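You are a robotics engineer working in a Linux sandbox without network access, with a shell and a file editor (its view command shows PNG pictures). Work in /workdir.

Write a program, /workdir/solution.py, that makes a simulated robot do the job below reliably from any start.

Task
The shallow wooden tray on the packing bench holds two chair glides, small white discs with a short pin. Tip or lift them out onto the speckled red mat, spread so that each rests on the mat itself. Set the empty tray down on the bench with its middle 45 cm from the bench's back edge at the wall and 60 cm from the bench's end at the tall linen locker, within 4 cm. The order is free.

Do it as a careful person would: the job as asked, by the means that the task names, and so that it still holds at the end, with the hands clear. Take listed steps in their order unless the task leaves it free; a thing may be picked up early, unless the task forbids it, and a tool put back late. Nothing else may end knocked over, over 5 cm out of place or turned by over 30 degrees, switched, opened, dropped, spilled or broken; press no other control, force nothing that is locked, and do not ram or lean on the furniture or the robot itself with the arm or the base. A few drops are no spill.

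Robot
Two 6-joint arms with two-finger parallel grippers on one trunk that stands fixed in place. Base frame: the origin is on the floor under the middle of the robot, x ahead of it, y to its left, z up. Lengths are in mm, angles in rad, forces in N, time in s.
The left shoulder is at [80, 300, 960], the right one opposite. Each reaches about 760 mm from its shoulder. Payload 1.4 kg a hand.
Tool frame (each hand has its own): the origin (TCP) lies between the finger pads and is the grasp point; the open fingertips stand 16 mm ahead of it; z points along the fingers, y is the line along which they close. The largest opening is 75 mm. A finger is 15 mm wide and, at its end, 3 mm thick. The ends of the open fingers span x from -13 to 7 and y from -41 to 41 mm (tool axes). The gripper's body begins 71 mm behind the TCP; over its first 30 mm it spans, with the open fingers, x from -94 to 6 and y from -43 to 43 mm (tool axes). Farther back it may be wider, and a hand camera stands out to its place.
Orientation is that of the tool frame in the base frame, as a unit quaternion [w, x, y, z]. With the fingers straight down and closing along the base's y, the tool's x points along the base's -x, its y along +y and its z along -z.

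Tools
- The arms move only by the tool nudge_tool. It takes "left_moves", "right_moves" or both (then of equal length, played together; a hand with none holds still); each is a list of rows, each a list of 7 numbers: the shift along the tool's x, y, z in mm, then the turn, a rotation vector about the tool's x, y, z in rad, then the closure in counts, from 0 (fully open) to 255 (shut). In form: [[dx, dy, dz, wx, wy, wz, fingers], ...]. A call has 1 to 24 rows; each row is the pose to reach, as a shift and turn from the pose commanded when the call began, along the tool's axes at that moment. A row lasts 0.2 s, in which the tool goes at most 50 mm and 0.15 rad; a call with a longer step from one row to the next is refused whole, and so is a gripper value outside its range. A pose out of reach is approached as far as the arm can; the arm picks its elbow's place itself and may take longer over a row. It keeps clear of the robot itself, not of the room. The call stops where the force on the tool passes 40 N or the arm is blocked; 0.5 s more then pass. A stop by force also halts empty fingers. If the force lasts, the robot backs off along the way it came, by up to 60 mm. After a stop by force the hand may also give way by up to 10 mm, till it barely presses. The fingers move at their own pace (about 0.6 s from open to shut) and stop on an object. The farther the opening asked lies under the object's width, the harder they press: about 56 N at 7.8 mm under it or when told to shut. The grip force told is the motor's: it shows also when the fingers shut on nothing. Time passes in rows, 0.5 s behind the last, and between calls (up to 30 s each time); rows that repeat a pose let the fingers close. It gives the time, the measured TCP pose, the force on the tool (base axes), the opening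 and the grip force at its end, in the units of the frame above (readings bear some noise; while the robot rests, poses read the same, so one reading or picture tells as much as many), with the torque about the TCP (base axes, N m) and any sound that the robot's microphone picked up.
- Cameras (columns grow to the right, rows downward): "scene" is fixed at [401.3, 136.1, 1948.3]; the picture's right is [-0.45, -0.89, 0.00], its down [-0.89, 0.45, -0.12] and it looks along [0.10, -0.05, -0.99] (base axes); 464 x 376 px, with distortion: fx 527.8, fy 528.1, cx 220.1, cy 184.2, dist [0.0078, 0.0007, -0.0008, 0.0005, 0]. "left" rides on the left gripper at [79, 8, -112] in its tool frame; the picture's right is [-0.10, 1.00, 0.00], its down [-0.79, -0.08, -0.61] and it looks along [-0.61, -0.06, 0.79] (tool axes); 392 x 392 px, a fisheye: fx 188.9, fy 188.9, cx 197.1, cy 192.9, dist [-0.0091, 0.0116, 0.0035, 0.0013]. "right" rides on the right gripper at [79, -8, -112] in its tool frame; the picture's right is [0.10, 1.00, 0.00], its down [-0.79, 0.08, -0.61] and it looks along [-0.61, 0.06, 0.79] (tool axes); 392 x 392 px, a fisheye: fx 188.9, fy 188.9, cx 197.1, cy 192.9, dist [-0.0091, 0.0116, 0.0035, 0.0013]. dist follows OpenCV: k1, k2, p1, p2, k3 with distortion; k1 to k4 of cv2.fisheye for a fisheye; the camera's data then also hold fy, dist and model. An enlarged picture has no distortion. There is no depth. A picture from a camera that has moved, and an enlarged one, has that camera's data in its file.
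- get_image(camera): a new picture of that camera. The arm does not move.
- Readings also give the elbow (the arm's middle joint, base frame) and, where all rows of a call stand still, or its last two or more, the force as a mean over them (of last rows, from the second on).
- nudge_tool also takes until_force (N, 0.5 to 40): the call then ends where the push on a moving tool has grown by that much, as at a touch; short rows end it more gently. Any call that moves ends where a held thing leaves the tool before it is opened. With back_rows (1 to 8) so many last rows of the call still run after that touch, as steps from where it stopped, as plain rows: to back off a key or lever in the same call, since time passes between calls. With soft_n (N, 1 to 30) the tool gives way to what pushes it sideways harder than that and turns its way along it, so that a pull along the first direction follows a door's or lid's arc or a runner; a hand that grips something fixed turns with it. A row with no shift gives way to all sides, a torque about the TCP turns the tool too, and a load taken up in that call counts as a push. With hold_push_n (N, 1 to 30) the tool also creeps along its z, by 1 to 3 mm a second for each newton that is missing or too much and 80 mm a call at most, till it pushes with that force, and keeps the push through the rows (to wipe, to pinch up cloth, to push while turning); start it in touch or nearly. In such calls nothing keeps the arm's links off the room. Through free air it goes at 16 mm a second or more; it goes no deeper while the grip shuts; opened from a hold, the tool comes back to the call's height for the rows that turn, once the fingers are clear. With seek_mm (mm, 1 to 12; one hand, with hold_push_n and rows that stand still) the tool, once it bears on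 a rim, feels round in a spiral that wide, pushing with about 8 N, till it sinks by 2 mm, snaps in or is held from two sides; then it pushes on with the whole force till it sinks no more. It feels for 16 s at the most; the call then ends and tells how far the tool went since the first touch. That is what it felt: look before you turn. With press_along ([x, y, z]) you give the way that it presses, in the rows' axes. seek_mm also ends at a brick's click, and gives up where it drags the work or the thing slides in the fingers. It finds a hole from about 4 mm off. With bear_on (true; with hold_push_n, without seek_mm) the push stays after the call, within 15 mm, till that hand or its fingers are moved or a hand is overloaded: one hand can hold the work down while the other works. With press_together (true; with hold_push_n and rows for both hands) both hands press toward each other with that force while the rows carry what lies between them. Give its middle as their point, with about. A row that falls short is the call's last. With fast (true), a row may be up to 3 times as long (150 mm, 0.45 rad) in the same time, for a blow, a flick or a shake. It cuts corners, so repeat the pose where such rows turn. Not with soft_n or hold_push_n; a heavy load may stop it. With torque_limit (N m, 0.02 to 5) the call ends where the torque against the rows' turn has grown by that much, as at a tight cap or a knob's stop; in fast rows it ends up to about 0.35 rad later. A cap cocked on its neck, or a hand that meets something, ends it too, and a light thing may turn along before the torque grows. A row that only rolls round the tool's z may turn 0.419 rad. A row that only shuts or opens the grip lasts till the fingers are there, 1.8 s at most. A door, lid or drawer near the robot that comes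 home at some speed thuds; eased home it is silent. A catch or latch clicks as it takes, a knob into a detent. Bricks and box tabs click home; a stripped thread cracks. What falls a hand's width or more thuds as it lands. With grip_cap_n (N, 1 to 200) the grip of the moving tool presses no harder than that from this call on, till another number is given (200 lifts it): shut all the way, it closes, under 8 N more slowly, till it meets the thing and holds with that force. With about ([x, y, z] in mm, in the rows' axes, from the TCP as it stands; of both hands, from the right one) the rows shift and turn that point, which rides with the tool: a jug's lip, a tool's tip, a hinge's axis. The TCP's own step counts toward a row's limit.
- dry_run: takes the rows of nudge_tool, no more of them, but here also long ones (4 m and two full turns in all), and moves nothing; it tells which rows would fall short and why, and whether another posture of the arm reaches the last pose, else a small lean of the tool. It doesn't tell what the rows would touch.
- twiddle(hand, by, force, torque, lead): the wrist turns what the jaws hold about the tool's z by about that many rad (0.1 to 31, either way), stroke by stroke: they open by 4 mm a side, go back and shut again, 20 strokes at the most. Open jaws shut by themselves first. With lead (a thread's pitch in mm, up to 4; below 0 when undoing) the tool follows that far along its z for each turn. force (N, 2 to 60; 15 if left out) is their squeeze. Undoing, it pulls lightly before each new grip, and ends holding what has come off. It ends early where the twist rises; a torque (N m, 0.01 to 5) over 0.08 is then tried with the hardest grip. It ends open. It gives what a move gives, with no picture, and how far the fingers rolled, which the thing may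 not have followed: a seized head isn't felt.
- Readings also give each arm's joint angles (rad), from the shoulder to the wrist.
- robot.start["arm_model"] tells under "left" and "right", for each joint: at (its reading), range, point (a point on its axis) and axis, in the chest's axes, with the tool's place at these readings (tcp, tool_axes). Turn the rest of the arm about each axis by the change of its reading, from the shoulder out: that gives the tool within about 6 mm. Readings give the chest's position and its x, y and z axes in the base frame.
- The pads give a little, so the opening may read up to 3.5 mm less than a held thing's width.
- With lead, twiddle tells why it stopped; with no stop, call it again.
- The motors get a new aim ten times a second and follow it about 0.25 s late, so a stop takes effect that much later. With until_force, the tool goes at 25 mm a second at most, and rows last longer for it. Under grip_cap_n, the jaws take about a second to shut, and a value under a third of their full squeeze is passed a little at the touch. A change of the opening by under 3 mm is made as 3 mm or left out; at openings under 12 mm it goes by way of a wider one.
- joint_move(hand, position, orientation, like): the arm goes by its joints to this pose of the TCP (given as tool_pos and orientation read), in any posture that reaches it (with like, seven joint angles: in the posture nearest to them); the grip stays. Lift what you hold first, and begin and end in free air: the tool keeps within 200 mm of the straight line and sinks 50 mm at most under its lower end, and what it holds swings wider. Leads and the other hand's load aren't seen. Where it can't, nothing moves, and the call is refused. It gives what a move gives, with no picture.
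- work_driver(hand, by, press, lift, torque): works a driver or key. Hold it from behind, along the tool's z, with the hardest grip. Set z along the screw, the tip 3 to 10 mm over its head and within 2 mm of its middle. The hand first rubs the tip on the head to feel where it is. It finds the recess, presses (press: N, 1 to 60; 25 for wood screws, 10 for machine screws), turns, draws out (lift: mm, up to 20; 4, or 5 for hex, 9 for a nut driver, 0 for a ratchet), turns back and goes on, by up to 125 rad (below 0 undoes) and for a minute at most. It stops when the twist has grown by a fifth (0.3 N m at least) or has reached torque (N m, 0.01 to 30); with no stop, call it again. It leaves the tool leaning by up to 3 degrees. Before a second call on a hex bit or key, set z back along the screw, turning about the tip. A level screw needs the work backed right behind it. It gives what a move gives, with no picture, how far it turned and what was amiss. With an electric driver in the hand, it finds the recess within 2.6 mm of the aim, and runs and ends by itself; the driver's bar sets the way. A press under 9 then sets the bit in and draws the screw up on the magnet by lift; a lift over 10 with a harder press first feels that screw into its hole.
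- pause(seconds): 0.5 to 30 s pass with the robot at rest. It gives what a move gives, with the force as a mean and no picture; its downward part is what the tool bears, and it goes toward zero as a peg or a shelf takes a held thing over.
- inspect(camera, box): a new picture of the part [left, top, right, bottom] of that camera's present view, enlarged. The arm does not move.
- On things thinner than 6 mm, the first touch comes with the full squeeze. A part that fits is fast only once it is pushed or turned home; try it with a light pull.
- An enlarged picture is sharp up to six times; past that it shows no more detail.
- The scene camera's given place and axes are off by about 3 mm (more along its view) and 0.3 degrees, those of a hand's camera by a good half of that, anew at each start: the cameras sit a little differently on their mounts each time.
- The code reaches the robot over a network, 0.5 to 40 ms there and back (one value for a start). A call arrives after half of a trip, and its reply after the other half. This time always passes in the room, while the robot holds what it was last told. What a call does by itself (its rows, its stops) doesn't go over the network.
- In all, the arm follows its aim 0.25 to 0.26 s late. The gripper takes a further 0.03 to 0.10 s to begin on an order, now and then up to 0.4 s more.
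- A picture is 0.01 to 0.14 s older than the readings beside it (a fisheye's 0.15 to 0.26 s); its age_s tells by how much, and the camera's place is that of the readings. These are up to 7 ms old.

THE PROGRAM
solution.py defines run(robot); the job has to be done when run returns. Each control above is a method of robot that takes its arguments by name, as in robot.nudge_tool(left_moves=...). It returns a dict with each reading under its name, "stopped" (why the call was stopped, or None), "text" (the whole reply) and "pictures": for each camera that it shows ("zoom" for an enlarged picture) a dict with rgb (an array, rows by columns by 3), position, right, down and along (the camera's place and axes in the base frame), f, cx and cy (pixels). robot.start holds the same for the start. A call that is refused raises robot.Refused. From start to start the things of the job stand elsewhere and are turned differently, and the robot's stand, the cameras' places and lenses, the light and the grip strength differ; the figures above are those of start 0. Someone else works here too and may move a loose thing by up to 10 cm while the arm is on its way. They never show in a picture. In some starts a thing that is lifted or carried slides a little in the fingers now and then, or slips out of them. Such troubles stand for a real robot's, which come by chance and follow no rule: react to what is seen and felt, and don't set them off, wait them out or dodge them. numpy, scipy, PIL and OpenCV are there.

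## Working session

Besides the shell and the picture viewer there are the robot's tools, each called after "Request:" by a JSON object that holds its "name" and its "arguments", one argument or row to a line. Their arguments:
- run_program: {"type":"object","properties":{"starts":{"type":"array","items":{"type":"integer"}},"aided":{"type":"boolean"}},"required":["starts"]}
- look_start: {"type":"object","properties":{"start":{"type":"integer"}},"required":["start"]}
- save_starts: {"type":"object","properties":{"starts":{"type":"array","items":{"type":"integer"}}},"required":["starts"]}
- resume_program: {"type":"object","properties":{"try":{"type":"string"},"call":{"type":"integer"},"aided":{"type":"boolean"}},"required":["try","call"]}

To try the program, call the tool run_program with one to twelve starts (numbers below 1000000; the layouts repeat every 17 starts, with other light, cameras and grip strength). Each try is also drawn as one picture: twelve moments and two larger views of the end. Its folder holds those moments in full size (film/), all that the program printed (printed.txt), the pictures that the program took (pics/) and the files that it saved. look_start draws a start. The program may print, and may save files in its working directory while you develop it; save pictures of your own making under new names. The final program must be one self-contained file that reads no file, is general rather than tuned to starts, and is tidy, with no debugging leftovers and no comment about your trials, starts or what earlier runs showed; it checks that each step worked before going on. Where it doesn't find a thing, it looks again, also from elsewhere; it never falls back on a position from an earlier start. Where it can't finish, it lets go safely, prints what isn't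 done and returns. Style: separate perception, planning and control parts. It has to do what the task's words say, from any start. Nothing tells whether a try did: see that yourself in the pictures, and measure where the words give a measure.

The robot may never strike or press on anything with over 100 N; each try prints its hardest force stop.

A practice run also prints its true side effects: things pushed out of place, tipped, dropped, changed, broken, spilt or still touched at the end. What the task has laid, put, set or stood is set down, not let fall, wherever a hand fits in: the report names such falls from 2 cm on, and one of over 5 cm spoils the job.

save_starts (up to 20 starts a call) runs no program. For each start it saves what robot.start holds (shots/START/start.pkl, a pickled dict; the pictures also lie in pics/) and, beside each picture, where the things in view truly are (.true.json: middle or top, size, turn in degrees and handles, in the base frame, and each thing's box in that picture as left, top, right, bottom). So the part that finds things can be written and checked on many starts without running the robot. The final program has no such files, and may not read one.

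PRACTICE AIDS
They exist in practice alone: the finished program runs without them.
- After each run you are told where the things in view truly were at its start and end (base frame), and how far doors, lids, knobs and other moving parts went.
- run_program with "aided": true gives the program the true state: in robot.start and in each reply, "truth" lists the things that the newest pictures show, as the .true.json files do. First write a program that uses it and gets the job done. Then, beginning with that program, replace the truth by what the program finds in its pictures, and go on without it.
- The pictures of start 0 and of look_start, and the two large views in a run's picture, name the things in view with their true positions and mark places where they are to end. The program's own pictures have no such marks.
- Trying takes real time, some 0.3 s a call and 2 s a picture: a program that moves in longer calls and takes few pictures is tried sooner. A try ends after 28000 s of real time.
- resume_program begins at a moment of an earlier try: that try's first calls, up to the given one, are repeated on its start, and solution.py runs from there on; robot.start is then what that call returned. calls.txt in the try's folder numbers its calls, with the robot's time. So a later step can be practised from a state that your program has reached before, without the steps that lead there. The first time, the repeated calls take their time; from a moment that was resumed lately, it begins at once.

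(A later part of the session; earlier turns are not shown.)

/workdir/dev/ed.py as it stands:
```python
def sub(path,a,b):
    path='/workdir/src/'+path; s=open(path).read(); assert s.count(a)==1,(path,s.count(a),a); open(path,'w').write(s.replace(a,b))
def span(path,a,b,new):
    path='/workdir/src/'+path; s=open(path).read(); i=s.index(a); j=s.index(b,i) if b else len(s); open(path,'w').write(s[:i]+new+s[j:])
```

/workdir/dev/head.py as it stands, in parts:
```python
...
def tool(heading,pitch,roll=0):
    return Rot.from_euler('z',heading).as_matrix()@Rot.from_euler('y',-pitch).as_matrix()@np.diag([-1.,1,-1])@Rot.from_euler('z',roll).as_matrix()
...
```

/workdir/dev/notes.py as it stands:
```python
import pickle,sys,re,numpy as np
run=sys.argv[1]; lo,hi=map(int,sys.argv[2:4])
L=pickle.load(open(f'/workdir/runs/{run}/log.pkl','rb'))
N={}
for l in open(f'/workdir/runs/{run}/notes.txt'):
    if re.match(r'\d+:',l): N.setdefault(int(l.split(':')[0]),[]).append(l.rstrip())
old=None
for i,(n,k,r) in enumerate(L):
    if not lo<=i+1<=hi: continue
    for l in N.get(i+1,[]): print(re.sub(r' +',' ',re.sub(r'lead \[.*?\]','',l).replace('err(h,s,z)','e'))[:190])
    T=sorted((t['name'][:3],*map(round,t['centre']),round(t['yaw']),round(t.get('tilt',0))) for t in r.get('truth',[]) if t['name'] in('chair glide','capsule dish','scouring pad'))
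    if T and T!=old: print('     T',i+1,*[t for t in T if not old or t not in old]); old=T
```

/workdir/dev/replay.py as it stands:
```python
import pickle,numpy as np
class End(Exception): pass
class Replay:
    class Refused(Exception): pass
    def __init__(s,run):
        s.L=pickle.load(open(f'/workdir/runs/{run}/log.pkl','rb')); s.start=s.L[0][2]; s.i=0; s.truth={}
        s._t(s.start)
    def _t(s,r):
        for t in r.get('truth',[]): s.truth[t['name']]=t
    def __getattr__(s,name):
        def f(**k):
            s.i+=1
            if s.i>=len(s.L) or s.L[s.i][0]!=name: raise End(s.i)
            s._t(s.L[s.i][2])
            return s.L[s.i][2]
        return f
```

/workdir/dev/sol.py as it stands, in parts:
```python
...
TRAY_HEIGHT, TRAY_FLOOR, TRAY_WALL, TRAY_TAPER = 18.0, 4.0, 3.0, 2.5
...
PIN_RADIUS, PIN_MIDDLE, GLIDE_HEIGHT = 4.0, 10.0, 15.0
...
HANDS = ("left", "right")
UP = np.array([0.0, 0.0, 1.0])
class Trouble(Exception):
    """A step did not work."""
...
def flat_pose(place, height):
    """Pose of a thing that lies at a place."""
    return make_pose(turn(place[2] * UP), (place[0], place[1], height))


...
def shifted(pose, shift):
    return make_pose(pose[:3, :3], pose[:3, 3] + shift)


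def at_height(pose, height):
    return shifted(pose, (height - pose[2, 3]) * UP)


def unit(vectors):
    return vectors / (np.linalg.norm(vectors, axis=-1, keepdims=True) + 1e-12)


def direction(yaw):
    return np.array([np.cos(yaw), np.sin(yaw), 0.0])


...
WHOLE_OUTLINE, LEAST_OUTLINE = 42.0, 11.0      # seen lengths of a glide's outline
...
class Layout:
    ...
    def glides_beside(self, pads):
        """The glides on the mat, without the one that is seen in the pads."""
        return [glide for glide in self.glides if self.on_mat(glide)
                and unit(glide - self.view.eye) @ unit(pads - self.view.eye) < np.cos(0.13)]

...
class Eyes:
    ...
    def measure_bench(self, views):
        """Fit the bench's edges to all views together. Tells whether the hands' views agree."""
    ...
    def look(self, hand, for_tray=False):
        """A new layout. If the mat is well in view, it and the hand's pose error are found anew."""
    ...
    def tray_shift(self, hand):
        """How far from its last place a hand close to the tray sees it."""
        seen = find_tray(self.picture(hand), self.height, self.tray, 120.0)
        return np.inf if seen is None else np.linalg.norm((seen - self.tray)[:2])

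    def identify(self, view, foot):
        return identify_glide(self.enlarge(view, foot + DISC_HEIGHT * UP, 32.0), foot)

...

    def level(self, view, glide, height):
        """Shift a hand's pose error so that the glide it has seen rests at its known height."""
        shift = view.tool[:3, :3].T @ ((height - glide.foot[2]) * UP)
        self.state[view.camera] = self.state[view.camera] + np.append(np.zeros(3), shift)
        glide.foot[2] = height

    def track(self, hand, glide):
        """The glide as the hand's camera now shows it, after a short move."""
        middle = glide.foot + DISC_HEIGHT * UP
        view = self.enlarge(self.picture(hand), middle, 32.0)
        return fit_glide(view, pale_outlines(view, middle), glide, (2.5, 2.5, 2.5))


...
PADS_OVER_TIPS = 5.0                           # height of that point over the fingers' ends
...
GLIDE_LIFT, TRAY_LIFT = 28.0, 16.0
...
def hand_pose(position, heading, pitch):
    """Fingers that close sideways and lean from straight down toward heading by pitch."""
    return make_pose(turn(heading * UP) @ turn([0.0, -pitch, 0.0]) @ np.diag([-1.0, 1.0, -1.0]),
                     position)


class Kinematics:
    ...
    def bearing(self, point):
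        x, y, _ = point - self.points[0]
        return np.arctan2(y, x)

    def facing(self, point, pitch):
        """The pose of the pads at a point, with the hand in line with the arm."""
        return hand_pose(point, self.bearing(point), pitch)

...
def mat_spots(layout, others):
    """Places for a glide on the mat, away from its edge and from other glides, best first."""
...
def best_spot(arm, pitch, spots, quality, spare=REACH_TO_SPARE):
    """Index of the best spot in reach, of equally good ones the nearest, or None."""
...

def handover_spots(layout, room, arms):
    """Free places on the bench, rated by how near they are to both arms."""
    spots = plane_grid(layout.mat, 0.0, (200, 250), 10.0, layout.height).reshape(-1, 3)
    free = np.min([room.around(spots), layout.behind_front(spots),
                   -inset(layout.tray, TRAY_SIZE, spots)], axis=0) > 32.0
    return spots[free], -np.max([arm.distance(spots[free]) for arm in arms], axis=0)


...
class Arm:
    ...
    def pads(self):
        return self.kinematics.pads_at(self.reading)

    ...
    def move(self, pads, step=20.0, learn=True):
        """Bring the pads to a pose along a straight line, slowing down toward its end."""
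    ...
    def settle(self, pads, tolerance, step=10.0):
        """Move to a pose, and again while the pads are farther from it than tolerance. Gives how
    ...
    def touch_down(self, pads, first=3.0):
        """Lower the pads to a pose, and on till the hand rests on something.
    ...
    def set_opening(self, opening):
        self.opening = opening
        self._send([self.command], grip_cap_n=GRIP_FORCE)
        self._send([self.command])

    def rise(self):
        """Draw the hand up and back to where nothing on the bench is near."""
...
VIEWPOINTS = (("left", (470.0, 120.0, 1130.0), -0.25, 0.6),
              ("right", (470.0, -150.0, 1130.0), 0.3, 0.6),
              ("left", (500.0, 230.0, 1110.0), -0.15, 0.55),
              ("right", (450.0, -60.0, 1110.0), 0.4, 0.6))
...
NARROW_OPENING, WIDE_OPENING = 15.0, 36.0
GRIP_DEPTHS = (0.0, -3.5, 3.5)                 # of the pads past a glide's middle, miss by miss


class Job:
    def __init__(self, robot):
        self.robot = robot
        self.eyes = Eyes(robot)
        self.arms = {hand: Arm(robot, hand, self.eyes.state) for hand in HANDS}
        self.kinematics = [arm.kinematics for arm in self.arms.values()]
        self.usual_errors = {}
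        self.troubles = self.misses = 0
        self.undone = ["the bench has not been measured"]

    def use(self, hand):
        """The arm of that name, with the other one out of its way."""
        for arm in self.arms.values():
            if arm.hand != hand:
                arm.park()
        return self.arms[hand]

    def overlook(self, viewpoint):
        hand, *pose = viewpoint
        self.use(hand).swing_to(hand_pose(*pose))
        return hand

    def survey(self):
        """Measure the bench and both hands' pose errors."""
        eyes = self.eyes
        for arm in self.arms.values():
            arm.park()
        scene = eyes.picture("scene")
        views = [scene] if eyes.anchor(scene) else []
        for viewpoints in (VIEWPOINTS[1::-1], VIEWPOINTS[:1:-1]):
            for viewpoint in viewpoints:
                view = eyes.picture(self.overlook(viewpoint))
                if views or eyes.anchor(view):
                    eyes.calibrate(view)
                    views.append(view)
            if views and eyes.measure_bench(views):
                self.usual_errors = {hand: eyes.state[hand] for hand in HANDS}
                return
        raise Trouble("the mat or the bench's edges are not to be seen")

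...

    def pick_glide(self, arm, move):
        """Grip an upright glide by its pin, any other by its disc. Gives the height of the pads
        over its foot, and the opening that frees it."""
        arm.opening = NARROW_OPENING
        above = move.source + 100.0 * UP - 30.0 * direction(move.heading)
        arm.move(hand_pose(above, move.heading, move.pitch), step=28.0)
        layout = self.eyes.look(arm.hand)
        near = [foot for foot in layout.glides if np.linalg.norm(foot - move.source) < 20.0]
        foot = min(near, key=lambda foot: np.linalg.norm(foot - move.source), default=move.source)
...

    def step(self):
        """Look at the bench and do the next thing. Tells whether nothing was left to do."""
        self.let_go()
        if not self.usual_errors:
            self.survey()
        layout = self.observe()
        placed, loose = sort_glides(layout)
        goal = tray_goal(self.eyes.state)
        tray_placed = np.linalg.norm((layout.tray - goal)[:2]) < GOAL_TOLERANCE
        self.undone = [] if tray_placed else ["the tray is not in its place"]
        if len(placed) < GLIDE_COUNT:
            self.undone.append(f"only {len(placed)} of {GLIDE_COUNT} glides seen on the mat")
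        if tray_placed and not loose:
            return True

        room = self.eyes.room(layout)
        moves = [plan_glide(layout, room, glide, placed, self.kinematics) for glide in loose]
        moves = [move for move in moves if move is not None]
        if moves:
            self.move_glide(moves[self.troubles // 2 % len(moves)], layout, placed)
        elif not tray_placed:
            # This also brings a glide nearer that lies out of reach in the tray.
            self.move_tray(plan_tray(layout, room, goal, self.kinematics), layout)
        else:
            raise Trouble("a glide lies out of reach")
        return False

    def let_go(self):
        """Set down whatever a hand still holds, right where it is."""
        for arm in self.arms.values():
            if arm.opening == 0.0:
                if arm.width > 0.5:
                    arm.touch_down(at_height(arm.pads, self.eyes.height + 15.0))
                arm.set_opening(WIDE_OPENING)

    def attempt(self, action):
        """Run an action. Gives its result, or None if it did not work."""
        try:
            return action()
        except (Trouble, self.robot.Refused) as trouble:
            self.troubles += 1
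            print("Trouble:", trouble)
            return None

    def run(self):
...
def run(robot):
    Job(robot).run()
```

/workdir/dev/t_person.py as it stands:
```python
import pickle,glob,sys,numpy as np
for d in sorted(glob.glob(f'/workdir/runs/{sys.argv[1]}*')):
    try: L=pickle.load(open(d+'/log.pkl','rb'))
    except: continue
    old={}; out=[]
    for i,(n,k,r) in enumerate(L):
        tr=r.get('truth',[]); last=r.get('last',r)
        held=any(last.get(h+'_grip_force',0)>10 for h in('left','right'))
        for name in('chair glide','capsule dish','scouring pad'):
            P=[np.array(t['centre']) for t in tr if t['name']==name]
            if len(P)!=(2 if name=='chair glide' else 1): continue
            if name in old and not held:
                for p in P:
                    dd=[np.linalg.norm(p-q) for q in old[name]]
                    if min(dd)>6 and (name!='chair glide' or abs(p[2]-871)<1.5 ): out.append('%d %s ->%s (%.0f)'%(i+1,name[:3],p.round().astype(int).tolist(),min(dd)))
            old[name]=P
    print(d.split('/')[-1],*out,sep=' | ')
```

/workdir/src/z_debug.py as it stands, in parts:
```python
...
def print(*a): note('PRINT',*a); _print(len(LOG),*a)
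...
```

```bash
cd /workdir/dev; cat > /tmp/x.py <<'E'
from ed import *
s=open('/workdir/src/c_survey.py').read().rstrip('\n')+'\n\n'; open('/workdir/src/c_survey.py','w').write(s)
sub('g_job.py','''        for viewpoints in (VIEWPOINTS[1::-1], VIEWPOINTS[:1:-1]):
            for viewpoint in viewpoints:
''','''        for viewpoints in (VIEWPOINTS[:2], VIEWPOINTS[2:]):
            for viewpoint in reversed(viewpoints):
''')
sub('g_job.py','''            if views and eyes.measure_bench(views):
''','''            if {view.camera for view in views} >= set(HANDS) and eyes.measure_bench(views):
''')
sub('g_job.py','''class Job:
''','''class Job:
    """Ties perception, planning and control together, and checks each step."""

''')
sub('g_job.py','''    def overlook(self, viewpoint):
''','''    def overlook(self, viewpoint):
        """Bring a hand to a viewpoint. Gives the hand's name."""
''')
span('g_job.py','''    def pick_glide(self''','''    def step(self''','''    def approach_glide(self, arm, move):
        """Bring the open fingers over a glide, guided by the hand's camera. Gives the glide."""
        arm.opening = NARROW_OPENING
        above = move.source + 100.0 * UP - 30.0 * direction(move.heading)
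        arm.move(hand_pose(above, move.heading, move.pitch), step=28.0)
        glide = self.eyes.close_look(arm.hand, move.source)
        if glide.seen < LEAST_OUTLINE:
            raise Trouble("the glide is no longer where it was")
        arm.opening = NARROW_OPENING if glide.upright else WIDE_OPENING
        for _ in range(3):
            arm.move(hand_pose(glide.foot + HOVER, move.heading, move.pitch), step=14.0)
            expected, glide = glide, self.eyes.track(arm.hand, glide)
            if glide.seen < LEAST_OUTLINE or np.linalg.norm(glide.foot - expected.foot) > 6.0:
                raise Trouble("the glide is no longer under the fingers")
            miss = arm.pads[:3, 3] - glide.foot - HOVER
            if np.linalg.norm(miss[:2]) < 4.0 and abs(miss[2]) < 6.0:
                break
        return glide

    def grip_glide(self, arm, move, glide):
        """Grip an upright glide by its pin, any other by its disc. Gives the height of the pads
        over its foot."""
        hang, leeway = (PIN_MIDDLE, 5.5) if glide.upright else (PADS_OVER_TIPS + 1.0, 11.0)
        depth = GRIP_DEPTHS[self.misses % len(GRIP_DEPTHS)] * direction(move.heading)
        grip = hand_pose(glide.foot + hang * UP + depth, move.heading, move.pitch)
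        arm.move(grip, step=7.0, learn=False)
        if (arm.pads - grip)[2, 3] > 3.0 and arm.touch_down(grip, first=1.0) > leeway:
            raise Trouble("a finger came down on something")
        arm.set_opening(0.0)
        if arm.width < LEAST_ON_GLIDE:
            self.misses += 1
            raise Trouble("the fingers missed the glide")
        self.misses = 0
        return hang

    def carry_glide(self, arm, move, height, others):
        """Carry the held glide to its target, which on the mat is checked from close by. Gives
        the spot to set it down on."""
        arm.settle(at_height(arm.pads, height), 5.0)
        spot = move.target
        for _ in range(4):
            arm.move(at_height(arm.kinematics.facing(spot, move.pitch), height))
            if arm.width < LEAST_ON_GLIDE:
                raise Trouble("the glide slipped out")
            if not move.to_mat:
                break
            layout = self.eyes.look(arm.hand)
            neighbours = others + layout.glides_beside(arm.pads[:3, 3])
            spot = revise_spot(layout, arm.kinematics, move.pitch, spot, neighbours)
            if np.linalg.norm((spot - arm.pads[:3, 3])[:2]) < 15.0:
                break
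        return spot

    def move_glide(self, move, others):
        arm = self.use(move.hand)
        glide = self.approach_glide(arm, move)
        opening = arm.opening
        hang = self.grip_glide(arm, move, glide)
        height = self.eyes.height + TRAY_FLOOR + GLIDE_LIFT + hang
        spot = self.carry_glide(arm, move, height, others)
        arm.touch_down(arm.kinematics.facing(spot + hang * UP, move.pitch))
        arm.set_opening(opening)
        arm.rise()

    def grip_tray(self, arm, grip):
        """Lower the open fingers over the tray's wall and pinch it."""
        arm.opening = WIDE_OPENING
        inward = -direction(arm.kinematics.bearing(grip[:3, 3]))
        arm.move(shifted(grip, 80.0 * UP + 25.0 * inward), step=25.0)
        arm.move(shifted(grip, 35.0 * UP), step=20.0)
        if self.eyes.tray_shift(arm.hand) > 25.0:
            raise Trouble("the tray is no longer where it was")
        if arm.touch_down(grip) > TRAY_HEIGHT - TRAY_FLOOR:
            raise Trouble("a finger came down on the tray's rim")
        arm.set_opening(0.0)
        if arm.width < LEAST_ON_TRAY:
            raise Trouble("the fingers missed the tray's wall")

    def move_tray(self, move):
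        arm, height = self.use(move.hand), self.eyes.height
        tray = flat_pose(move.stops[0], height)
        self.grip_tray(arm, tray @ move.grip)
        hold = np.linalg.inv(tray) @ arm.pads
        for stop in move.stops:
            before = arm.pads
            miss = arm.settle(flat_pose(stop, height + TRAY_LIFT) @ hold, 5.0, step=14.0)
            if arm.width < LEAST_ON_TRAY:
                raise Trouble("the tray slipped out")
            if miss > 10.0:
                arm.move(shifted(arm.pads, 30.0 * unit((before - arm.pads)[:3, 3] * (1, 1, 0))))
                raise Trouble("something is in the tray's way")
        arm.touch_down(flat_pose(move.stops[-1], height) @ hold)
        arm.set_opening(NARROW_OPENING)
        arm.rise()

''')
sub('g_job.py','''len(moves)], layout, placed)''','''len(moves)], placed)''')
sub('g_job.py','''goal, self.kinematics), layout)''','''goal, self.kinematics))''')
sub('g_job.py','''                if arm.width > 0.5:''','''                if arm.width > LEAST_ON_TRAY:''')
sub('g_job.py','''GRIP_DEPTHS = (0.0''','''LEAST_ON_GLIDE, LEAST_ON_TRAY = 3.0, 0.5       # openings below which the fingers are empty
HOVER = 30.0 * UP
GRIP_DEPTHS = (0.0''')
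sub('g_job.py','''except (Trouble, self.robot.Refused) as''','''except (Trouble, self.robot.Refused, ValueError, cv2.error) as''')
sub('e_plan.py','''def handover_spots(''','''def revise_spot(layout, arm, pitch, spot, others):
    """The best spot on the mat near the one that was planned from farther away."""
    spots, quality = mat_spots(layout, others)
    quality -= 0.5 * np.linalg.norm(spots - spot, axis=1)
    index = best_spot(arm, pitch, spots, quality, spare=3.0)
    if index is None:
        raise Trouble("no free spot on the mat is in reach")
    return spots[index]


def handover_spots(''')
span('d_things.py','''    def level(self, view''','''    def track(self''','''    def close_look(self, hand, expected):
        """The glide near where it is expected. As the height of its foot is known, what the view
        makes of that height goes into the hand's pose error."""
        layout = self.look(hand)
        near = [foot for foot in layout.glides if np.linalg.norm(foot - expected) < 20.0]
        foot = min(near, key=lambda foot: np.linalg.norm(foot - expected), default=expected)
        glide = self.identify(layout.view, foot)
        if glide.seen >= LEAST_OUTLINE:
            shift = layout.view.tool[:3, :3].T @ ((expected[2] - glide.foot[2]) * UP)
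            self.state[hand] = self.state[hand] + np.append(np.zeros(3), shift)
            glide.foot[2] = expected[2]
        return glide

''')
E
PYTHONPATH=$PYTHONPATH:. python /tmp/x.py; ./build.sh debug; awk 'length>100{print FILENAME": "FNR": "length}' ../src/[a-y]*.py
cat > t_same.py <<'E'
import sys,glob,sol
from sol import *
from replay import *
from multiprocessing import Pool
class Cmp(Replay):
    worst=0
    def __getattr__(s,name):
        g=Replay.__getattr__(s,name)
        def f(**k):
            r=g(**k); old=s.L[s.i][1]
            for key in k:
                if key.endswith('_moves'):
                    a,b=np.array(k[key]),np.array(old[key]); s.worst=max(s.worst,np.abs(a[-1]-b[-1])[:3].max())
            return r
        return f
def go(run):
    R=Cmp(run); out=[]; sol.print=lambda *a:out.append(' '.join(map(str,a)))
    try: Job(R).run()
    except End as e: out.append('END %s'%e)
    return '%s %d/%d worst %.1f %s'%(run,R.i+1,len(R.L),R.worst,out)
with Pool(2) as p:
    for l in p.imap(go,[d.split('/')[-1] for d in sorted(glob.glob('/workdir/runs/026*')+glob.glob('/workdir/runs/028*'))]): print(l)
E
time python t_same.py
```

```text
026_start55 104/104 worst 3.4 ['Trouble: the glide is no longer under the fingers', 'Done.']
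026_start61 112/112 worst 0.4 ['Done.']
026_start67 114/114 worst 4.0 ['Trouble: the glide is no longer under the fingers', 'Done.']
026_start72 89/89 worst 0.0 ['Done.']
026_start73 116/116 worst 4.9 ['Trouble: the glide is no longer under the fingers', 'Done.']
026_start78 132/132 worst 13.5 ['Trouble: the glide is no longer under the fingers', 'Done.']
026_start89 101/101 worst 12.3 ['Trouble: the glide is no longer under the fingers', 'Done.']
026_start95 124/124 worst 12.7 ['Trouble: the glide is no longer under the fingers', 'Done.']
028_start55 113/113 worst 12.9 ['Done.']
real	1m18.179s
user	2m19.895s
sys	0m1.750s
```

```bash
cd /workdir/dev; cat > t_same2.py <<'E'
import sys,glob,sol,os
src=open('sol.py').read()+open('../src/z_debug.py').read()
from replay import *
for run in sys.argv[1:]:
    g={}; exec(compile(src,'s','exec'),g); g['_print']=lambda *a:None
    os.chdir('/tmp'); g['run'](Replay(run)); os.chdir('/workdir/dev')
    a=[l for l in open('/tmp/notes.txt') if 'PLAN' in l]; b=[l for l in open(f'../runs/{run}/notes.txt') if 'PLAN' in l]
    for x,y in zip(a,b):
        if x!=y: print(run,'new',x.strip()); print(run,'old',y.strip())
E
python t_same2.py 026_start89 026_start78 028_start55
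```

```text
026_start89 new 80: PLAN tray left [-73.5  -0.    9. ] 40 [647.5  30.   -1.6] [587.9  29.7  -1.6] [587.  230.1  -1.6]
026_start89 old 80: PLAN tray left [-73.5  -0.    9. ] 40 [647.7  30.   -1.6] [587.9  29.7  -1.6] [587.  230.1  -1.6]
026_start78 new 111: PLAN tray left [-73.5  -0.    9. ] 40 [642.5  85.5  -1.6] [580.3  85.4  -1.6] [579.9 280.1  -1.6]
026_start78 old 111: PLAN tray left [-73.5  -0.    9. ] 40 [642.3  85.5  -1.6] [580.3  85.3  -1.6] [579.9 280.1  -1.6]
028_start55 new 43: PLAN tray left [-73.5  -0.    9. ] 44 [646.5  28.5  -1.6] [585.3  28.4  -1.6] [584.9 224.5  -1.6]
028_start55 old 43: PLAN tray left [-73.5  -0.    9. ] 44 [647.2  27.5  -1.6] [585.3  27.4  -1.6] [584.9 224.5  -1.6]
```

Request:
{"name": "run_program", "arguments": {
  "starts": [510,511,512,513,516,517,518,522],
  "aided": true
}}

```text
start 510: the program ran to its end; ended at 126 s after 93 calls; force stops 0; side effects: none; picture: runs/029_start510/film.png
truly, at the start (base frame, mm): chair glide middle [578.0, 100.0, 871.0], turned 90.0 degrees; scouring pad middle [542.0, -118.0, 865.0], turned 172.0 degrees; chair glide middle [578.0, 40.0, 871.0], turned 90.0 degrees; capsule dish middle [578.0, 70.0, 869.0], turned 90.0 degrees; packing bench top [570.0, 100.0, 860.0], turned -90.0 degrees; rechargeable battery middle [491.0, -290.0, 871.0], turned -90.0 degrees; rechargeable battery middle [510.0, -290.0, 871.0], turned -90.0 degrees; battery tray middle [518.0, -290.0, 867.0], turned -90.0 degrees; rechargeable battery middle [529.0, -290.0, 871.0], turned -90.0 degrees; rechargeable battery middle [548.0, -290.0, 871.0], turned -90.0 degrees; battery tester middle [631.0, -250.0, 874.0], turned -90.0 degrees; soap drawer middle [655.0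, -140.0, 727.0], slid to -0.0 (shut 0.0, open 330.0); host's key card middle [728.0, -50.0, 861.0], turned 90.0 degrees; charge key middle [828.0, -252.0, 880.0], slid to -0.0 (shut 0.0, open 2.0); linen locker door middle [568.0, -710.0, 955.0], turned to 0.0 degrees (shut 0.0, open 88.0)
truly, at the end (base frame, mm): chair glide middle [558.0, -107.0, 876.0], turned 72.0 degrees; scouring pad middle [542.0, -118.0, 864.0], turned 172.0 degrees; chair glide middle [511.0, -97.0, 876.0], turned 74.0 degrees; capsule dish middle [545.0, 227.0, 869.0], turned 91.0 degrees; packing bench top [570.0, 100.0, 860.0], turned -90.0 degrees; rechargeable battery middle [491.0, -290.0, 871.0], turned -90.0 degrees; rechargeable battery middle [510.0, -290.0, 871.0], turned -90.0 degrees; battery tray middle [518.0, -290.0, 867.0], turned -90.0 degrees; rechargeable battery middle [529.0, -290.0, 871.0], turned -90.0 degrees; rechargeable battery middle [548.0, -290.0, 871.0], turned -90.0 degrees; battery test key middle [613.0, -285.0, 880.0], slid to -0.0 (shut 0.0, open 2.0); refill beaker middle [560.0, 550.0, 900.0], turned -90.0 degrees; battery tester middle [631.0, -250.0, 874.0], turned -90.0 degrees
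truly, parts that move: soap drawer slides from 0 (shut) to 330 (open) mm: -0 at the start, -0 to -0 on the way, -0 at the end; charge key slides from 0 (shut) to 2 (open) mm: -0 at the start, -0 to -0 on the way, -0 at the end; linen locker door turns from 0 (shut) to 88 (open) degrees: 0 at the start, 0 to 0 on the way, 0 at the end; battery test key slides from 0 (shut) to 2 (open) mm: -0 at the start, -0 to -0 on the way, -0 at the end; sealer arm turns from -32 (shut) to 0 (open) degrees: -32 at the start, -32 to -32 on the way, -32 at the end; seal time dial turns from 0 (shut) to 200 (open) degrees: 0 at the start, 0 to 0 on the way, 0 at the end; tablet drawer slides from 0 (shut) to 330 (open) mm: 0 at the start, 0 to 0 on the way, 0 at the end
26 Trouble: the glide is no longer under the fingers
94 Done.

start 511: the program ran to its end; ended at 112 s after 81 calls; force stops 0; side effects: none; picture: runs/029_start511/film.png
truly, at the start (base frame, mm): chair glide middle [570.0, 150.0, 871.0], turned 90.0 degrees; scouring pad middle [577.0, -78.0, 865.0], turned 1.0 degrees; chair glide middle [570.0, 90.0, 871.0], turned 90.0 degrees; capsule dish middle [570.0, 120.0, 869.0], turned 90.0 degrees; packing bench top [570.0, 150.0, 860.0], turned -90.0 degrees; rechargeable battery middle [483.0, -240.0, 871.0], turned -90.0 degrees; rechargeable battery middle [502.0, -240.0, 871.0], turned -90.0 degrees; battery tray middle [510.0, -240.0, 867.0], turned -90.0 degrees; rechargeable battery middle [521.0, -240.0, 871.0], turned -90.0 degrees; rechargeable battery middle [540.0, -240.0, 871.0], turned -90.0 degrees; battery test key middle [605.0, -235.0, 880.0], slid to -0.0 (shut 0.0, open 2.0); battery tester middle [623.0, -200.0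, 874.0], turned -90.0 degrees; soap drawer middle [655.0, -90.0, 727.0], slid to -0.0 (shut 0.0, open 330.0); linen locker door middle [568.0, -660.0, 955.0], turned to 0.0 degrees (shut 0.0, open 88.0); host's key card middle [720.0, 0.0, 861.0], turned 90.0 degrees; charge key middle [828.0, -202.0, 880.0], slid to -0.0 (shut 0.0, open 2.0)
truly, at the end (base frame, mm): chair glide middle [587.0, -64.0, 876.0], turned 72.0 degrees; scouring pad middle [577.0, -78.0, 864.0], turned 1.0 degrees; chair glide middle [537.0, -63.0, 876.0], turned 75.0 degrees; capsule dish middle [541.0, 268.0, 869.0], turned 90.0 degrees; packing bench top [570.0, 150.0, 860.0], turned -90.0 degrees; rechargeable battery middle [483.0, -240.0, 871.0], turned -90.0 degrees; rechargeable battery middle [502.0, -240.0, 871.0], turned -90.0 degrees; battery tray middle [510.0, -240.0, 867.0], turned -90.0 degrees; rechargeable battery middle [521.0, -240.0, 871.0], turned -90.0 degrees; rechargeable battery middle [540.0, -240.0, 871.0], turned -90.0 degrees; battery test key middle [605.0, -235.0, 880.0], slid to -0.0 (shut 0.0, open 2.0); battery tester middle [623.0, -200.0, 874.0], turned -90.0 degrees; refill beaker middle [560.0, 600.0, 900.0], turned -90.0 degrees; linen locker door middle [568.0, -660.0, 955.0], turned to 0.0 degrees (shut 0.0, open 88.0)
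truly, parts that move: battery test key slides from 0 (shut) to 2 (open) mm: -0 at the start, -0 to -0 on the way, -0 at the end; soap drawer slides from 0 (shut) to 330 (open) mm: -0 at the start, -0 to -0 on the way, -0 at the end; linen locker door turns from 0 (shut) to 88 (open) degrees: 0 at the start, 0 to 0 on the way, 0 at the end; charge key slides from 0 (shut) to 2 (open) mm: -0 at the start, -0 to -0 on the way, -0 at the end; seal time dial turns from 0 (shut) to 200 (open) degrees: 0 at the start, 0 to 0 on the way, 0 at the end; tablet drawer slides from 0 (shut) to 330 (open) mm: 0 at the start, 0 to 0 on the way, 0 at the end; sealer arm turns from -32 (shut) to 0 (open) degrees: -32 at the start, -32 to -32 on the way, -32 at the end
82 Done.

start 512: the program ran to its end; ended at 127 s after 90 calls; force stops 0; side effects: none; picture: runs/029_start512/film.png
truly, at the start (base frame, mm): chair glide middle [600.0, 107.0, 871.0], turned 90.0 degrees; scouring pad middle [533.0, -120.0, 864.0], turned 107.0 degrees; chair glide middle [600.0, 47.0, 871.0], turned 90.0 degrees; capsule dish middle [600.0, 77.0, 869.0], turned 90.0 degrees; packing bench top [570.0, 150.0, 860.0], turned -90.0 degrees; rechargeable battery middle [513.0, -283.0, 871.0], turned -90.0 degrees; rechargeable battery middle [532.0, -283.0, 871.0], turned -90.0 degrees; battery tray middle [540.0, -283.0, 867.0], turned -90.0 degrees; rechargeable battery middle [551.0, -283.0, 871.0], turned -90.0 degrees; rechargeable battery middle [570.0, -283.0, 871.0], turned -90.0 degrees; battery test key middle [635.0, -278.0, 880.0], slid to -0.0 (shut 0.0, open 2.0); battery tester middle [653.0, -243.0, 874.0], turned -90.0 degrees; tablet drawer middle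 [655.0, 370.0, 727.0], slid to 0.0 (shut 0.0, open 330.0); refill beaker middle [560.0, 600.0, 900.0], turned -90.0 degrees; bag sealer middle [722.0, 420.0, 902.0], turned -90.0 degrees; soap drawer middle [655.0, -90.0, 727.0], slid to -0.0 (shut 0.0, open 330.0)
truly, at the end (base frame, mm): chair glide middle [519.0, -134.0, 876.0], turned 66.0 degrees; scouring pad middle [533.0, -120.0, 864.0], turned 107.0 degrees; chair glide middle [510.0, -85.0, 876.0], turned 75.0 degrees; capsule dish middle [541.0, 277.0, 869.0], turned 90.0 degrees; packing bench top [570.0, 150.0, 860.0], turned -90.0 degrees; rechargeable battery middle [513.0, -283.0, 871.0], turned -90.0 degrees; rechargeable battery middle [532.0, -283.0, 871.0], turned -90.0 degrees; battery tray middle [540.0, -283.0, 867.0], turned -90.0 degrees; rechargeable battery middle [551.0, -283.0, 871.0], turned -90.0 degrees; rechargeable battery middle [570.0, -283.0, 871.0], turned -90.0 degrees; battery test key middle [635.0, -278.0, 880.0], slid to -0.0 (shut 0.0, open 2.0); refill beaker middle [560.0, 600.0, 900.0], turned -90.0 degrees; battery tester middle [653.0, -243.0, 874.0], turned -90.0 degrees; linen locker door middle [568.0, -660.0, 955.0], turned to 0.0 degrees (shut 0.0, open 88.0)
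truly, parts that move: battery test key slides from 0 (shut) to 2 (open) mm: -0 at the start, -0 to -0 on the way, -0 at the end; tablet drawer slides from 0 (shut) to 330 (open) mm: 0 at the start, 0 to 0 on the way, 0 at the end; soap drawer slides from 0 (shut) to 330 (open) mm: -0 at the start, -0 to -0 on the way, -0 at the end; linen locker door turns from 0 (shut) to 88 (open) degrees: 0 at the start, 0 to 0 on the way, 0 at the end; charge key slides from 0 (shut) to 2 (open) mm: -0 at the start, -0 to -0 on the way, -0 at the end; seal time dial turns from 0 (shut) to 200 (open) degrees: 0 at the start, 0 to 0 on the way, 0 at the end; sealer arm turns from -32 (shut) to 0 (open) degrees: -32 at the start, -32 to -32 on the way, -32 at the end
91 Done.

start 513: the program ran to its end; ended at 148 s after 106 calls; force stops 0; side effects: none; picture: runs/029_start513/film.png
truly, at the start (base frame, mm): chair glide middle [565.0, 100.0, 871.0], turned 90.0 degrees; scouring pad middle [562.0, -110.0, 865.0], turned -18.0 degrees; chair glide middle [565.0, 40.0, 871.0], turned 90.0 degrees; capsule dish middle [565.0, 70.0, 869.0], turned 90.0 degrees; packing bench top [570.0, 100.0, 860.0], turned -90.0 degrees; rechargeable battery middle [478.0, -290.0, 871.0], turned -90.0 degrees; rechargeable battery middle [497.0, -290.0, 871.0], turned -90.0 degrees; battery tray middle [505.0, -290.0, 867.0], turned -90.0 degrees; rechargeable battery middle [516.0, -290.0, 871.0], turned -90.0 degrees; rechargeable battery middle [535.0, -290.0, 871.0], turned -90.0 degrees; battery test key middle [600.0, -285.0, 880.0], slid to -0.0 (shut 0.0, open 2.0); battery tester middle [618.0, -250.0, 874.0], turned -90.0 degrees; refill beaker middle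 [560.0, 550.0, 900.0], turned -90.0 degrees; tablet drawer middle [655.0, 320.0, 727.0], slid to 0.0 (shut 0.0, open 330.0); soap drawer middle [655.0, -140.0, 727.0], slid to -0.0 (shut 0.0, open 330.0); bag sealer middle [722.0, 370.0, 902.0], turned -90.0 degrees
truly, at the end (base frame, mm): chair glide middle [557.0, -126.0, 876.0], turned 79.0 degrees; scouring pad middle [562.0, -110.0, 864.0], turned -18.0 degrees; chair glide middle [530.0, -83.0, 876.0], turned 78.0 degrees; capsule dish middle [541.0, 229.0, 869.0], turned 90.0 degrees; packing bench top [570.0, 100.0, 860.0], turned -90.0 degrees; rechargeable battery middle [478.0, -290.0, 871.0], turned -90.0 degrees; rechargeable battery middle [497.0, -290.0, 871.0], turned -90.0 degrees; battery tray middle [505.0, -290.0, 867.0], turned -90.0 degrees; rechargeable battery middle [516.0, -290.0, 871.0], turned -90.0 degrees; rechargeable battery middle [535.0, -290.0, 871.0], turned -90.0 degrees; battery test key middle [600.0, -285.0, 880.0], slid to -0.0 (shut 0.0, open 2.0); refill beaker middle [560.0, 550.0, 900.0], turned -90.0 degrees; battery tester middle [618.0, -250.0, 874.0], turned -90.0 degrees
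truly, parts that move: battery test key slides from 0 (shut) to 2 (open) mm: -0 at the start, -0 to -0 on the way, -0 at the end; tablet drawer slides from 0 (shut) to 330 (open) mm: 0 at the start, 0 to 0 on the way, 0 at the end; soap drawer slides from 0 (shut) to 330 (open) mm: -0 at the start, -0 to -0 on the way, -0 at the end; charge key slides from 0 (shut) to 2 (open) mm: -0 at the start, -0 to -0 on the way, -0 at the end; seal time dial turns from 0 (shut) to 200 (open) degrees: 0 at the start, 0 to 0 on the way, 0 at the end; sealer arm turns from -32 (shut) to 0 (open) degrees: -32 at the start, -32 to -32 on the way, -32 at the end
53 Trouble: the glide is no longer under the fingers
107 Done.

start 516: the program ran to its end; ended at 129 s after 90 calls; force stops 0; side effects: none; picture: runs/029_start516/film.png
truly, at the start (base frame, mm): chair glide middle [650.0, 197.0, 871.0], turned 90.0 degrees; scouring pad middle [659.0, -6.0, 865.0], turned -179.0 degrees; chair glide middle [650.0, 137.0, 871.0], turned 90.0 degrees; capsule dish middle [650.0, 167.0, 869.0], turned 90.0 degrees; packing bench top [620.0, 150.0, 860.0], turned -90.0 degrees; rechargeable battery middle [563.0, -193.0, 871.0], turned -90.0 degrees; rechargeable battery middle [582.0, -193.0, 871.0], turned -90.0 degrees; battery tray middle [590.0, -193.0, 867.0], turned -90.0 degrees; rechargeable battery middle [601.0, -193.0, 871.0], turned -90.0 degrees; rechargeable battery middle [620.0, -193.0, 871.0], turned -90.0 degrees; battery test key middle [685.0, -188.0, 880.0], slid to -0.0 (shut 0.0, open 2.0); battery tester middle [703.0, -153.0, 874.0], turned -90.0 degrees; soap drawer middle [705.0, -90.0, 727.0], slid to -0.0 (shut 0.0, open 330.0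); linen locker door middle [618.0, -660.0, 955.0], turned to 0.0 degrees (shut 0.0, open 88.0)
truly, at the end (base frame, mm): chair glide middle [609.0, -32.0, 876.0], turned 69.0 degrees; scouring pad middle [659.0, -6.0, 864.0], turned -179.0 degrees; chair glide middle [620.0, 8.0, 876.0], turned 78.0 degrees; capsule dish middle [587.0, 274.0, 869.0], turned 91.0 degrees; packing bench top [620.0, 150.0, 860.0], turned -90.0 degrees; rechargeable battery middle [563.0, -193.0, 871.0], turned -90.0 degrees; rechargeable battery middle [582.0, -193.0, 871.0], turned -90.0 degrees; battery tray middle [590.0, -193.0, 867.0], turned -90.0 degrees; rechargeable battery middle [601.0, -193.0, 871.0], turned -90.0 degrees; rechargeable battery middle [620.0, -193.0, 871.0], turned -90.0 degrees; refill beaker middle [610.0, 600.0, 900.0], turned -90.0 degrees; battery test key middle [685.0, -188.0, 880.0], slid to -0.0 (shut 0.0, open 2.0)
truly, parts that move: battery test key slides from 0 (shut) to 2 (open) mm: -0 at the start, -0 to -0 on the way, -0 at the end; soap drawer slides from 0 (shut) to 330 (open) mm: -0 at the start, -0 to -0 on the way, -0 at the end; linen locker door turns from 0 (shut) to 88 (open) degrees: 0 at the start, 0 to 0 on the way, 0 at the end; seal time dial turns from 0 (shut) to 200 (open) degrees: 0 at the start, 0 to 0 on the way, 0 at the end; tablet drawer slides from 0 (shut) to 330 (open) mm: 0 at the start, 0 to 0 on the way, 0 at the end; charge key slides from 0 (shut) to 2 (open) mm: -0 at the start, -0 to -0 on the way, -0 at the end; sealer arm turns from -32 (shut) to 0 (open) degrees: -32 at the start, -32 to -32 on the way, -32 at the end
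66 Trouble: the tray is no longer where it was
91 Done.

start 517: the program ran to its end; ended at 120 s after 84 calls; force stops 0; side effects: none; picture: runs/029_start517/film.png
truly, at the start (base frame, mm): chair glide middle [621.0, 200.0, 871.0], turned 90.0 degrees; scouring pad middle [596.0, -12.0, 865.0], turned -5.0 degrees; chair glide middle [621.0, 140.0, 871.0], turned 90.0 degrees; capsule dish middle [621.0, 170.0, 869.0], turned 90.0 degrees; packing bench top [570.0, 200.0, 860.0], turned -90.0 degrees; rechargeable battery middle [534.0, -190.0, 871.0], turned -90.0 degrees; rechargeable battery middle [553.0, -190.0, 871.0], turned -90.0 degrees; battery tray middle [561.0, -190.0, 867.0], turned -90.0 degrees; rechargeable battery middle [572.0, -190.0, 871.0], turned -90.0 degrees; rechargeable battery middle [591.0, -190.0, 871.0], turned -90.0 degrees; battery test key middle [656.0, -185.0, 880.0], slid to -0.0 (shut 0.0, open 2.0); battery tester middle [674.0, -150.0, 874.0], turned -90.0 degrees; tablet drawer middle [655.0, 420.0, 727.0], slid to 0.0 (shut 0.0, open 330.0); linen locker door middle [568.0, -610.0, 955.0], turned to 0.0 degrees (shut 0.0, open 88.0); bag sealer middle [722.0, 470.0, 902.0], turned -90.0 degrees; refill beaker middle [560.0, 650.0, 900.0], turned -90.0 degrees
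truly, at the end (base frame, mm): chair glide middle [612.0, 2.0, 876.0], turned 71.0 degrees; scouring pad middle [596.0, -12.0, 864.0], turned -5.0 degrees; chair glide middle [557.0, 9.0, 876.0], turned 76.0 degrees; capsule dish middle [544.0, 326.0, 869.0], turned 91.0 degrees; packing bench top [570.0, 200.0, 860.0], turned -90.0 degrees; rechargeable battery middle [534.0, -190.0, 871.0], turned -90.0 degrees; rechargeable battery middle [553.0, -190.0, 871.0], turned -90.0 degrees; battery tray middle [561.0, -190.0, 867.0], turned -90.0 degrees; rechargeable battery middle [572.0, -190.0, 871.0], turned -90.0 degrees; rechargeable battery middle [591.0, -190.0, 871.0], turned -90.0 degrees; linen locker door middle [568.0, -610.0, 955.0], turned to 0.0 degrees (shut 0.0, open 88.0); battery test key middle [656.0, -185.0, 880.0], slid to -0.0 (shut 0.0, open 2.0); refill beaker middle [560.0, 650.0, 900.0], turned -90.0 degrees
truly, parts that move: battery test key slides from 0 (shut) to 2 (open) mm: -0 at the start, -0 to -0 on the way, -0 at the end; tablet drawer slides from 0 (shut) to 330 (open) mm: 0 at the start, 0 to 0 on the way, 0 at the end; linen locker door turns from 0 (shut) to 88 (open) degrees: 0 at the start, 0 to 0 on the way, 0 at the end; soap drawer slides from 0 (shut) to 330 (open) mm: -0 at the start, -0 to -0 on the way, -0 at the end; charge key slides from 0 (shut) to 2 (open) mm: -0 at the start, -0 to -0 on the way, -0 at the end; seal time dial turns from 0 (shut) to 200 (open) degrees: 0 at the start, 0 to 0 on the way, 0 at the end; sealer arm turns from -32 (shut) to 0 (open) degrees: -32 at the start, -32 to -32 on the way, -32 at the end; refill drawer slides from 0 (shut) to 330 (open) mm: 0 at the start, 0 to 0 on the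 way, 0 at the end
85 Done.

start 518: the program ran to its end; ended at 144 s after 105 calls; force stops 0; side effects: none; picture: runs/029_start518/film.png
truly, at the start (base frame, mm): chair glide middle [600.0, 68.0, 871.0], turned 90.0 degrees; scouring pad middle [562.0, -126.0, 865.0], turned 161.0 degrees; chair glide middle [600.0, 8.0, 871.0], turned 90.0 degrees; capsule dish middle [600.0, 38.0, 869.0], turned 90.0 degrees; packing bench top [570.0, 100.0, 860.0], turned -90.0 degrees; rechargeable battery middle [513.0, -322.0, 871.0], turned -90.0 degrees; rechargeable battery middle [532.0, -322.0, 871.0], turned -90.0 degrees; battery tray middle [540.0, -322.0, 867.0], turned -90.0 degrees; rechargeable battery middle [551.0, -322.0, 871.0], turned -90.0 degrees; rechargeable battery middle [570.0, -322.0, 871.0], turned -90.0 degrees; battery test key middle [635.0, -317.0, 880.0], slid to -0.0 (shut 0.0, open 2.0); battery tester middle [653.0, -282.0, 874.0], turned -90.0 degrees; refill beaker middle [560.0, 550.0, 900.0], turned -90.0 degrees; tablet drawer middle [655.0, 320.0, 727.0], slid to 0.0 (shut 0.0, open 330.0); soap drawer middle [655.0, -140.0, 727.0], slid to -0.0 (shut 0.0, open 330.0); bag sealer middle [722.0, 370.0, 902.0], turned -90.0 degrees
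truly, at the end (base frame, mm): chair glide middle [562.0, -142.0, 876.0], turned 74.0 degrees; scouring pad middle [562.0, -126.0, 864.0], turned 161.0 degrees; chair glide middle [529.0, -100.0, 876.0], turned 76.0 degrees; capsule dish middle [536.0, 228.0, 869.0], turned 90.0 degrees; packing bench top [570.0, 100.0, 860.0], turned -90.0 degrees; rechargeable battery middle [513.0, -322.0, 871.0], turned -90.0 degrees; rechargeable battery middle [532.0, -322.0, 871.0], turned -90.0 degrees; battery tray middle [540.0, -322.0, 867.0], turned -90.0 degrees; rechargeable battery middle [551.0, -322.0, 871.0], turned -90.0 degrees; rechargeable battery middle [570.0, -322.0, 871.0], turned -90.0 degrees; refill beaker middle [560.0, 550.0, 900.0], turned -90.0 degrees; battery test key middle [635.0, -317.0, 880.0], slid to -0.0 (shut 0.0, open 2.0); battery tester middle [653.0, -282.0, 874.0], turned -90.0 degrees
truly, parts that move: battery test key slides from 0 (shut) to 2 (open) mm: -0 at the start, -0 to -0 on the way, -0 at the end; tablet drawer slides from 0 (shut) to 330 (open) mm: 0 at the start, 0 to 0 on the way, 0 at the end; soap drawer slides from 0 (shut) to 330 (open) mm: -0 at the start, -0 to -0 on the way, -0 at the end; charge key slides from 0 (shut) to 2 (open) mm: -0 at the start, -0 to -0 on the way, -0 at the end; seal time dial turns from 0 (shut) to 200 (open) degrees: 0 at the start, 0 to 0 on the way, 0 at the end; sealer arm turns from -32 (shut) to 0 (open) degrees: -32 at the start, -32 to -32 on the way, -32 at the end
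28 Trouble: the glide is no longer under the fingers
106 Done.

start 522: the program ran to its end; ended at 117 s after 84 calls; force stops 0; side effects: none; picture: runs/029_start522/film.png
truly, at the start (base frame, mm): chair glide middle [650.0, 206.0, 871.0], turned 90.0 degrees; scouring pad middle [661.0, 21.0, 865.0], turned -178.0 degrees; chair glide middle [650.0, 146.0, 871.0], turned 90.0 degrees; capsule dish middle [650.0, 176.0, 869.0], turned 90.0 degrees; packing bench top [620.0, 150.0, 860.0], turned -90.0 degrees; rechargeable battery middle [563.0, -184.0, 871.0], turned -90.0 degrees; rechargeable battery middle [582.0, -184.0, 871.0], turned -90.0 degrees; battery tray middle [590.0, -184.0, 867.0], turned -90.0 degrees; rechargeable battery middle [601.0, -184.0, 871.0], turned -90.0 degrees; rechargeable battery middle [620.0, -184.0, 871.0], turned -90.0 degrees; battery test key middle [685.0, -179.0, 880.0], slid to -0.0 (shut 0.0, open 2.0); battery tester middle [703.0, -144.0, 874.0], turned -90.0 degrees; tablet drawer middle [705.0, 370.0, 727.0], slid to 0.0 (shut 0.0, open 330.0); refill beaker middle [610.0, 600.0, 900.0], turned -90.0 degrees; bag sealer middle [772.0, 420.0, 902.0], turned -90.0 degrees; soap drawer middle [705.0, -90.0, 727.0], slid to -0.0 (shut 0.0, open 330.0)
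truly, at the end (base frame, mm): chair glide middle [672.0, 30.0, 876.0], turned 74.0 degrees; scouring pad middle [661.0, 21.0, 864.0], turned -178.0 degrees; chair glide middle [623.0, 34.0, 876.0], turned 80.0 degrees; capsule dish middle [588.0, 278.0, 869.0], turned 90.0 degrees; packing bench top [620.0, 150.0, 860.0], turned -90.0 degrees; rechargeable battery middle [563.0, -184.0, 871.0], turned -90.0 degrees; rechargeable battery middle [582.0, -184.0, 871.0], turned -90.0 degrees; battery tray middle [590.0, -184.0, 867.0], turned -90.0 degrees; rechargeable battery middle [601.0, -184.0, 871.0], turned -90.0 degrees; rechargeable battery middle [620.0, -184.0, 871.0], turned -90.0 degrees; refill beaker middle [610.0, 600.0, 900.0], turned -90.0 degrees
truly, parts that move: battery test key slides from 0 (shut) to 2 (open) mm: -0 at the start, -0 to -0 on the way, -0 at the end; tablet drawer slides from 0 (shut) to 330 (open) mm: 0 at the start, 0 to 0 on the way, 0 at the end; soap drawer slides from 0 (shut) to 330 (open) mm: -0 at the start, -0 to -0 on the way, -0 at the end; linen locker door turns from 0 (shut) to 88 (open) degrees: 0 at the start, 0 to 0 on the way, 0 at the end; seal time dial turns from 0 (shut) to 200 (open) degrees: 0 at the start, 0 to 0 on the way, 0 at the end; sealer arm turns from -32 (shut) to 0 (open) degrees: -32 at the start, -32 to -32 on the way, -32 at the end
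85 Done.
```

```bash
cd /workdir/dev; python result.py 029 | cut -c1-170; python t_person.py 029; python notes.py 029_start516 58 91 | grep -E "PLAN|T [0-9]|touch|opening|shift|Trouble|look" | cut -c1-170
```

```text
029_start510 L0 left 40,left 40,left 47,Tl35 | tray [-5. -3.] yaw 91 gl 37/876 34/876 | touch 2.0 1.9 7.2 -1.7 | w 6.7 6.4 2.5 | shift 12.7 | calls 94
      26: PRINT Trouble: the glide is no longer under the fingers
029_start511 L1 left 40,left 44,Tl35 | tray [ -9. -12.] yaw 90 gl 36/876 34/876 | touch 1.7 1.5 3.8 0.1 | w 6.8 6.5 2.5 | shift 2.7 | calls 82
029_start512 L2 left 40,left 44,Tl35 | tray [-9. -3.] yaw 90 gl 33/876 35/876 | touch 1.3 1.8 1.3 1.5 -0.7 | w 6.6 6.2 2.5 | shift 1.5 | calls 91
029_start513 L3 left 40,right 47,right 40,Tl35 | tray [-9. -1.] yaw 90 gl 33/876 34/876 | touch -0.3 0.2 1.3 3.0 | w 7.0 7.0 2.4 | shift 2.9 | calls 107
      53: PRINT Trouble: the glide is no longer under the fingers
029_start516 L6 left 44,left 47,Tl35,Tl35 | tray [-13.  -6.] yaw 91 gl 25/876 35/876 | touch 4.0 2.4 2.3 12.3 -1.9 | w 6.6 6.6 2.4 | shift 52.2 2.5 | calls 91
      66: PRINT Trouble: the tray is no longer where it was
029_start517 L7 left 40,left 44,Tl35 | tray [-6. -4.] yaw 91 gl 35/876 32/876 | touch 2.7 1.1 4.5 0.1 | w 7.0 6.8 2.4 | shift 3.1 | calls 85
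029_start518 L8 left 40,left 40,right 47,Tl35 | tray [-14.  -2.] yaw 90 gl 35/876 35/876 | touch 1.3 -1.3 5.3 -1.6 | w 6.8 6.8 2.5 | shift 13.7 | calls 106
      28: PRINT Trouble: the glide is no longer under the fingers
029_start522 L12 left 40,left 50,Tl35 | tray [-12.  -2.] yaw 90 gl 41/876 36/876 | touch 1.3 0.7 3.6 -0.8 | w 6.5 6.7 2.5 | shift 1.8 | calls 85
029_start510 | 24 cha ->[557, 62, 871] (30)
029_start511
029_start512
029_start513 | 51 cha ->[575, 19, 871] (82)
029_start516 | 65 cap ->[657, 218, 869] (51)
029_start517
029_start518 | 26 cha ->[582, 33, 871] (31)
029_start522
     T 58 ('cap', 650, 167, 869, 90, 0) ('cha', 609, -32, 876, 69, 0) ('cha', 620, 8, 876, 78, 0) ('sco', 659, -6, 864, -179, 0)
62: look left True mat [658.3 -6.6 0.3] tray [646.5 169. -90. ] gl [615.9 8. 869.8] [606.2 -33.4 869.8] [ 726.8 -119.8 860.8] E [ 0.9 1. -0.4 1.1 3.9 -5. ]
63: PLAN tray left [-73.5 -0. 9. ] 35 [646.5 169. -1.6] [585.3 169.3 -1.6] [585.8 274.4 -1.6]
     T 65 ('cap', 657, 218, 869, 90, 0)
66: shift 52.2
66: PRINT Trouble: the tray is no longer where it was
70: look left True mat [658. -6.8 0.3] tray [653.5 218.5 -91. ] gl [617.1 7.7 869.8] [607.6 -33.9 869.8] [ 725. -117.4 860.8] E [ 0.9 0.9 -0.4 1.3 3.3 -4.6]
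71: PLAN tray left [-73.5 -0. 9. ] 35 [653.5 218.5 -1.6] [585.5 218.8 -1.6] [585.8 274.4 -1.6]
74: shift 2.5
75: touch above 12.3
     T 76 ('cap', 655, 217, 869, 90, 0)
77: opening 0.0 -> 2.4 grip 23.2
     T 78 ('cap', 653, 218, 886, 90, 1)
     T 79 ('cap', 584, 220, 882, 90, 1)
     T 80 ('cap', 590, 274, 886, 91, 1)
     T 81 ('cap', 586, 274, 869, 91, 0)
82: touch above -1.9
     T 82 ('cap', 587, 274, 869, 91, 0)
84: opening 15.0 -> 15.4 grip 0.2
89: look left True mat [658. -7.8 0.3] tray [583.5 276. -89. ] gl [618.5 6.7 869.8] [606.2 -33.4 869.8] [ 727.3 -119.4 860.8] E [ 0.8 0.9 -0.6 0.6 4. -4.1]
```

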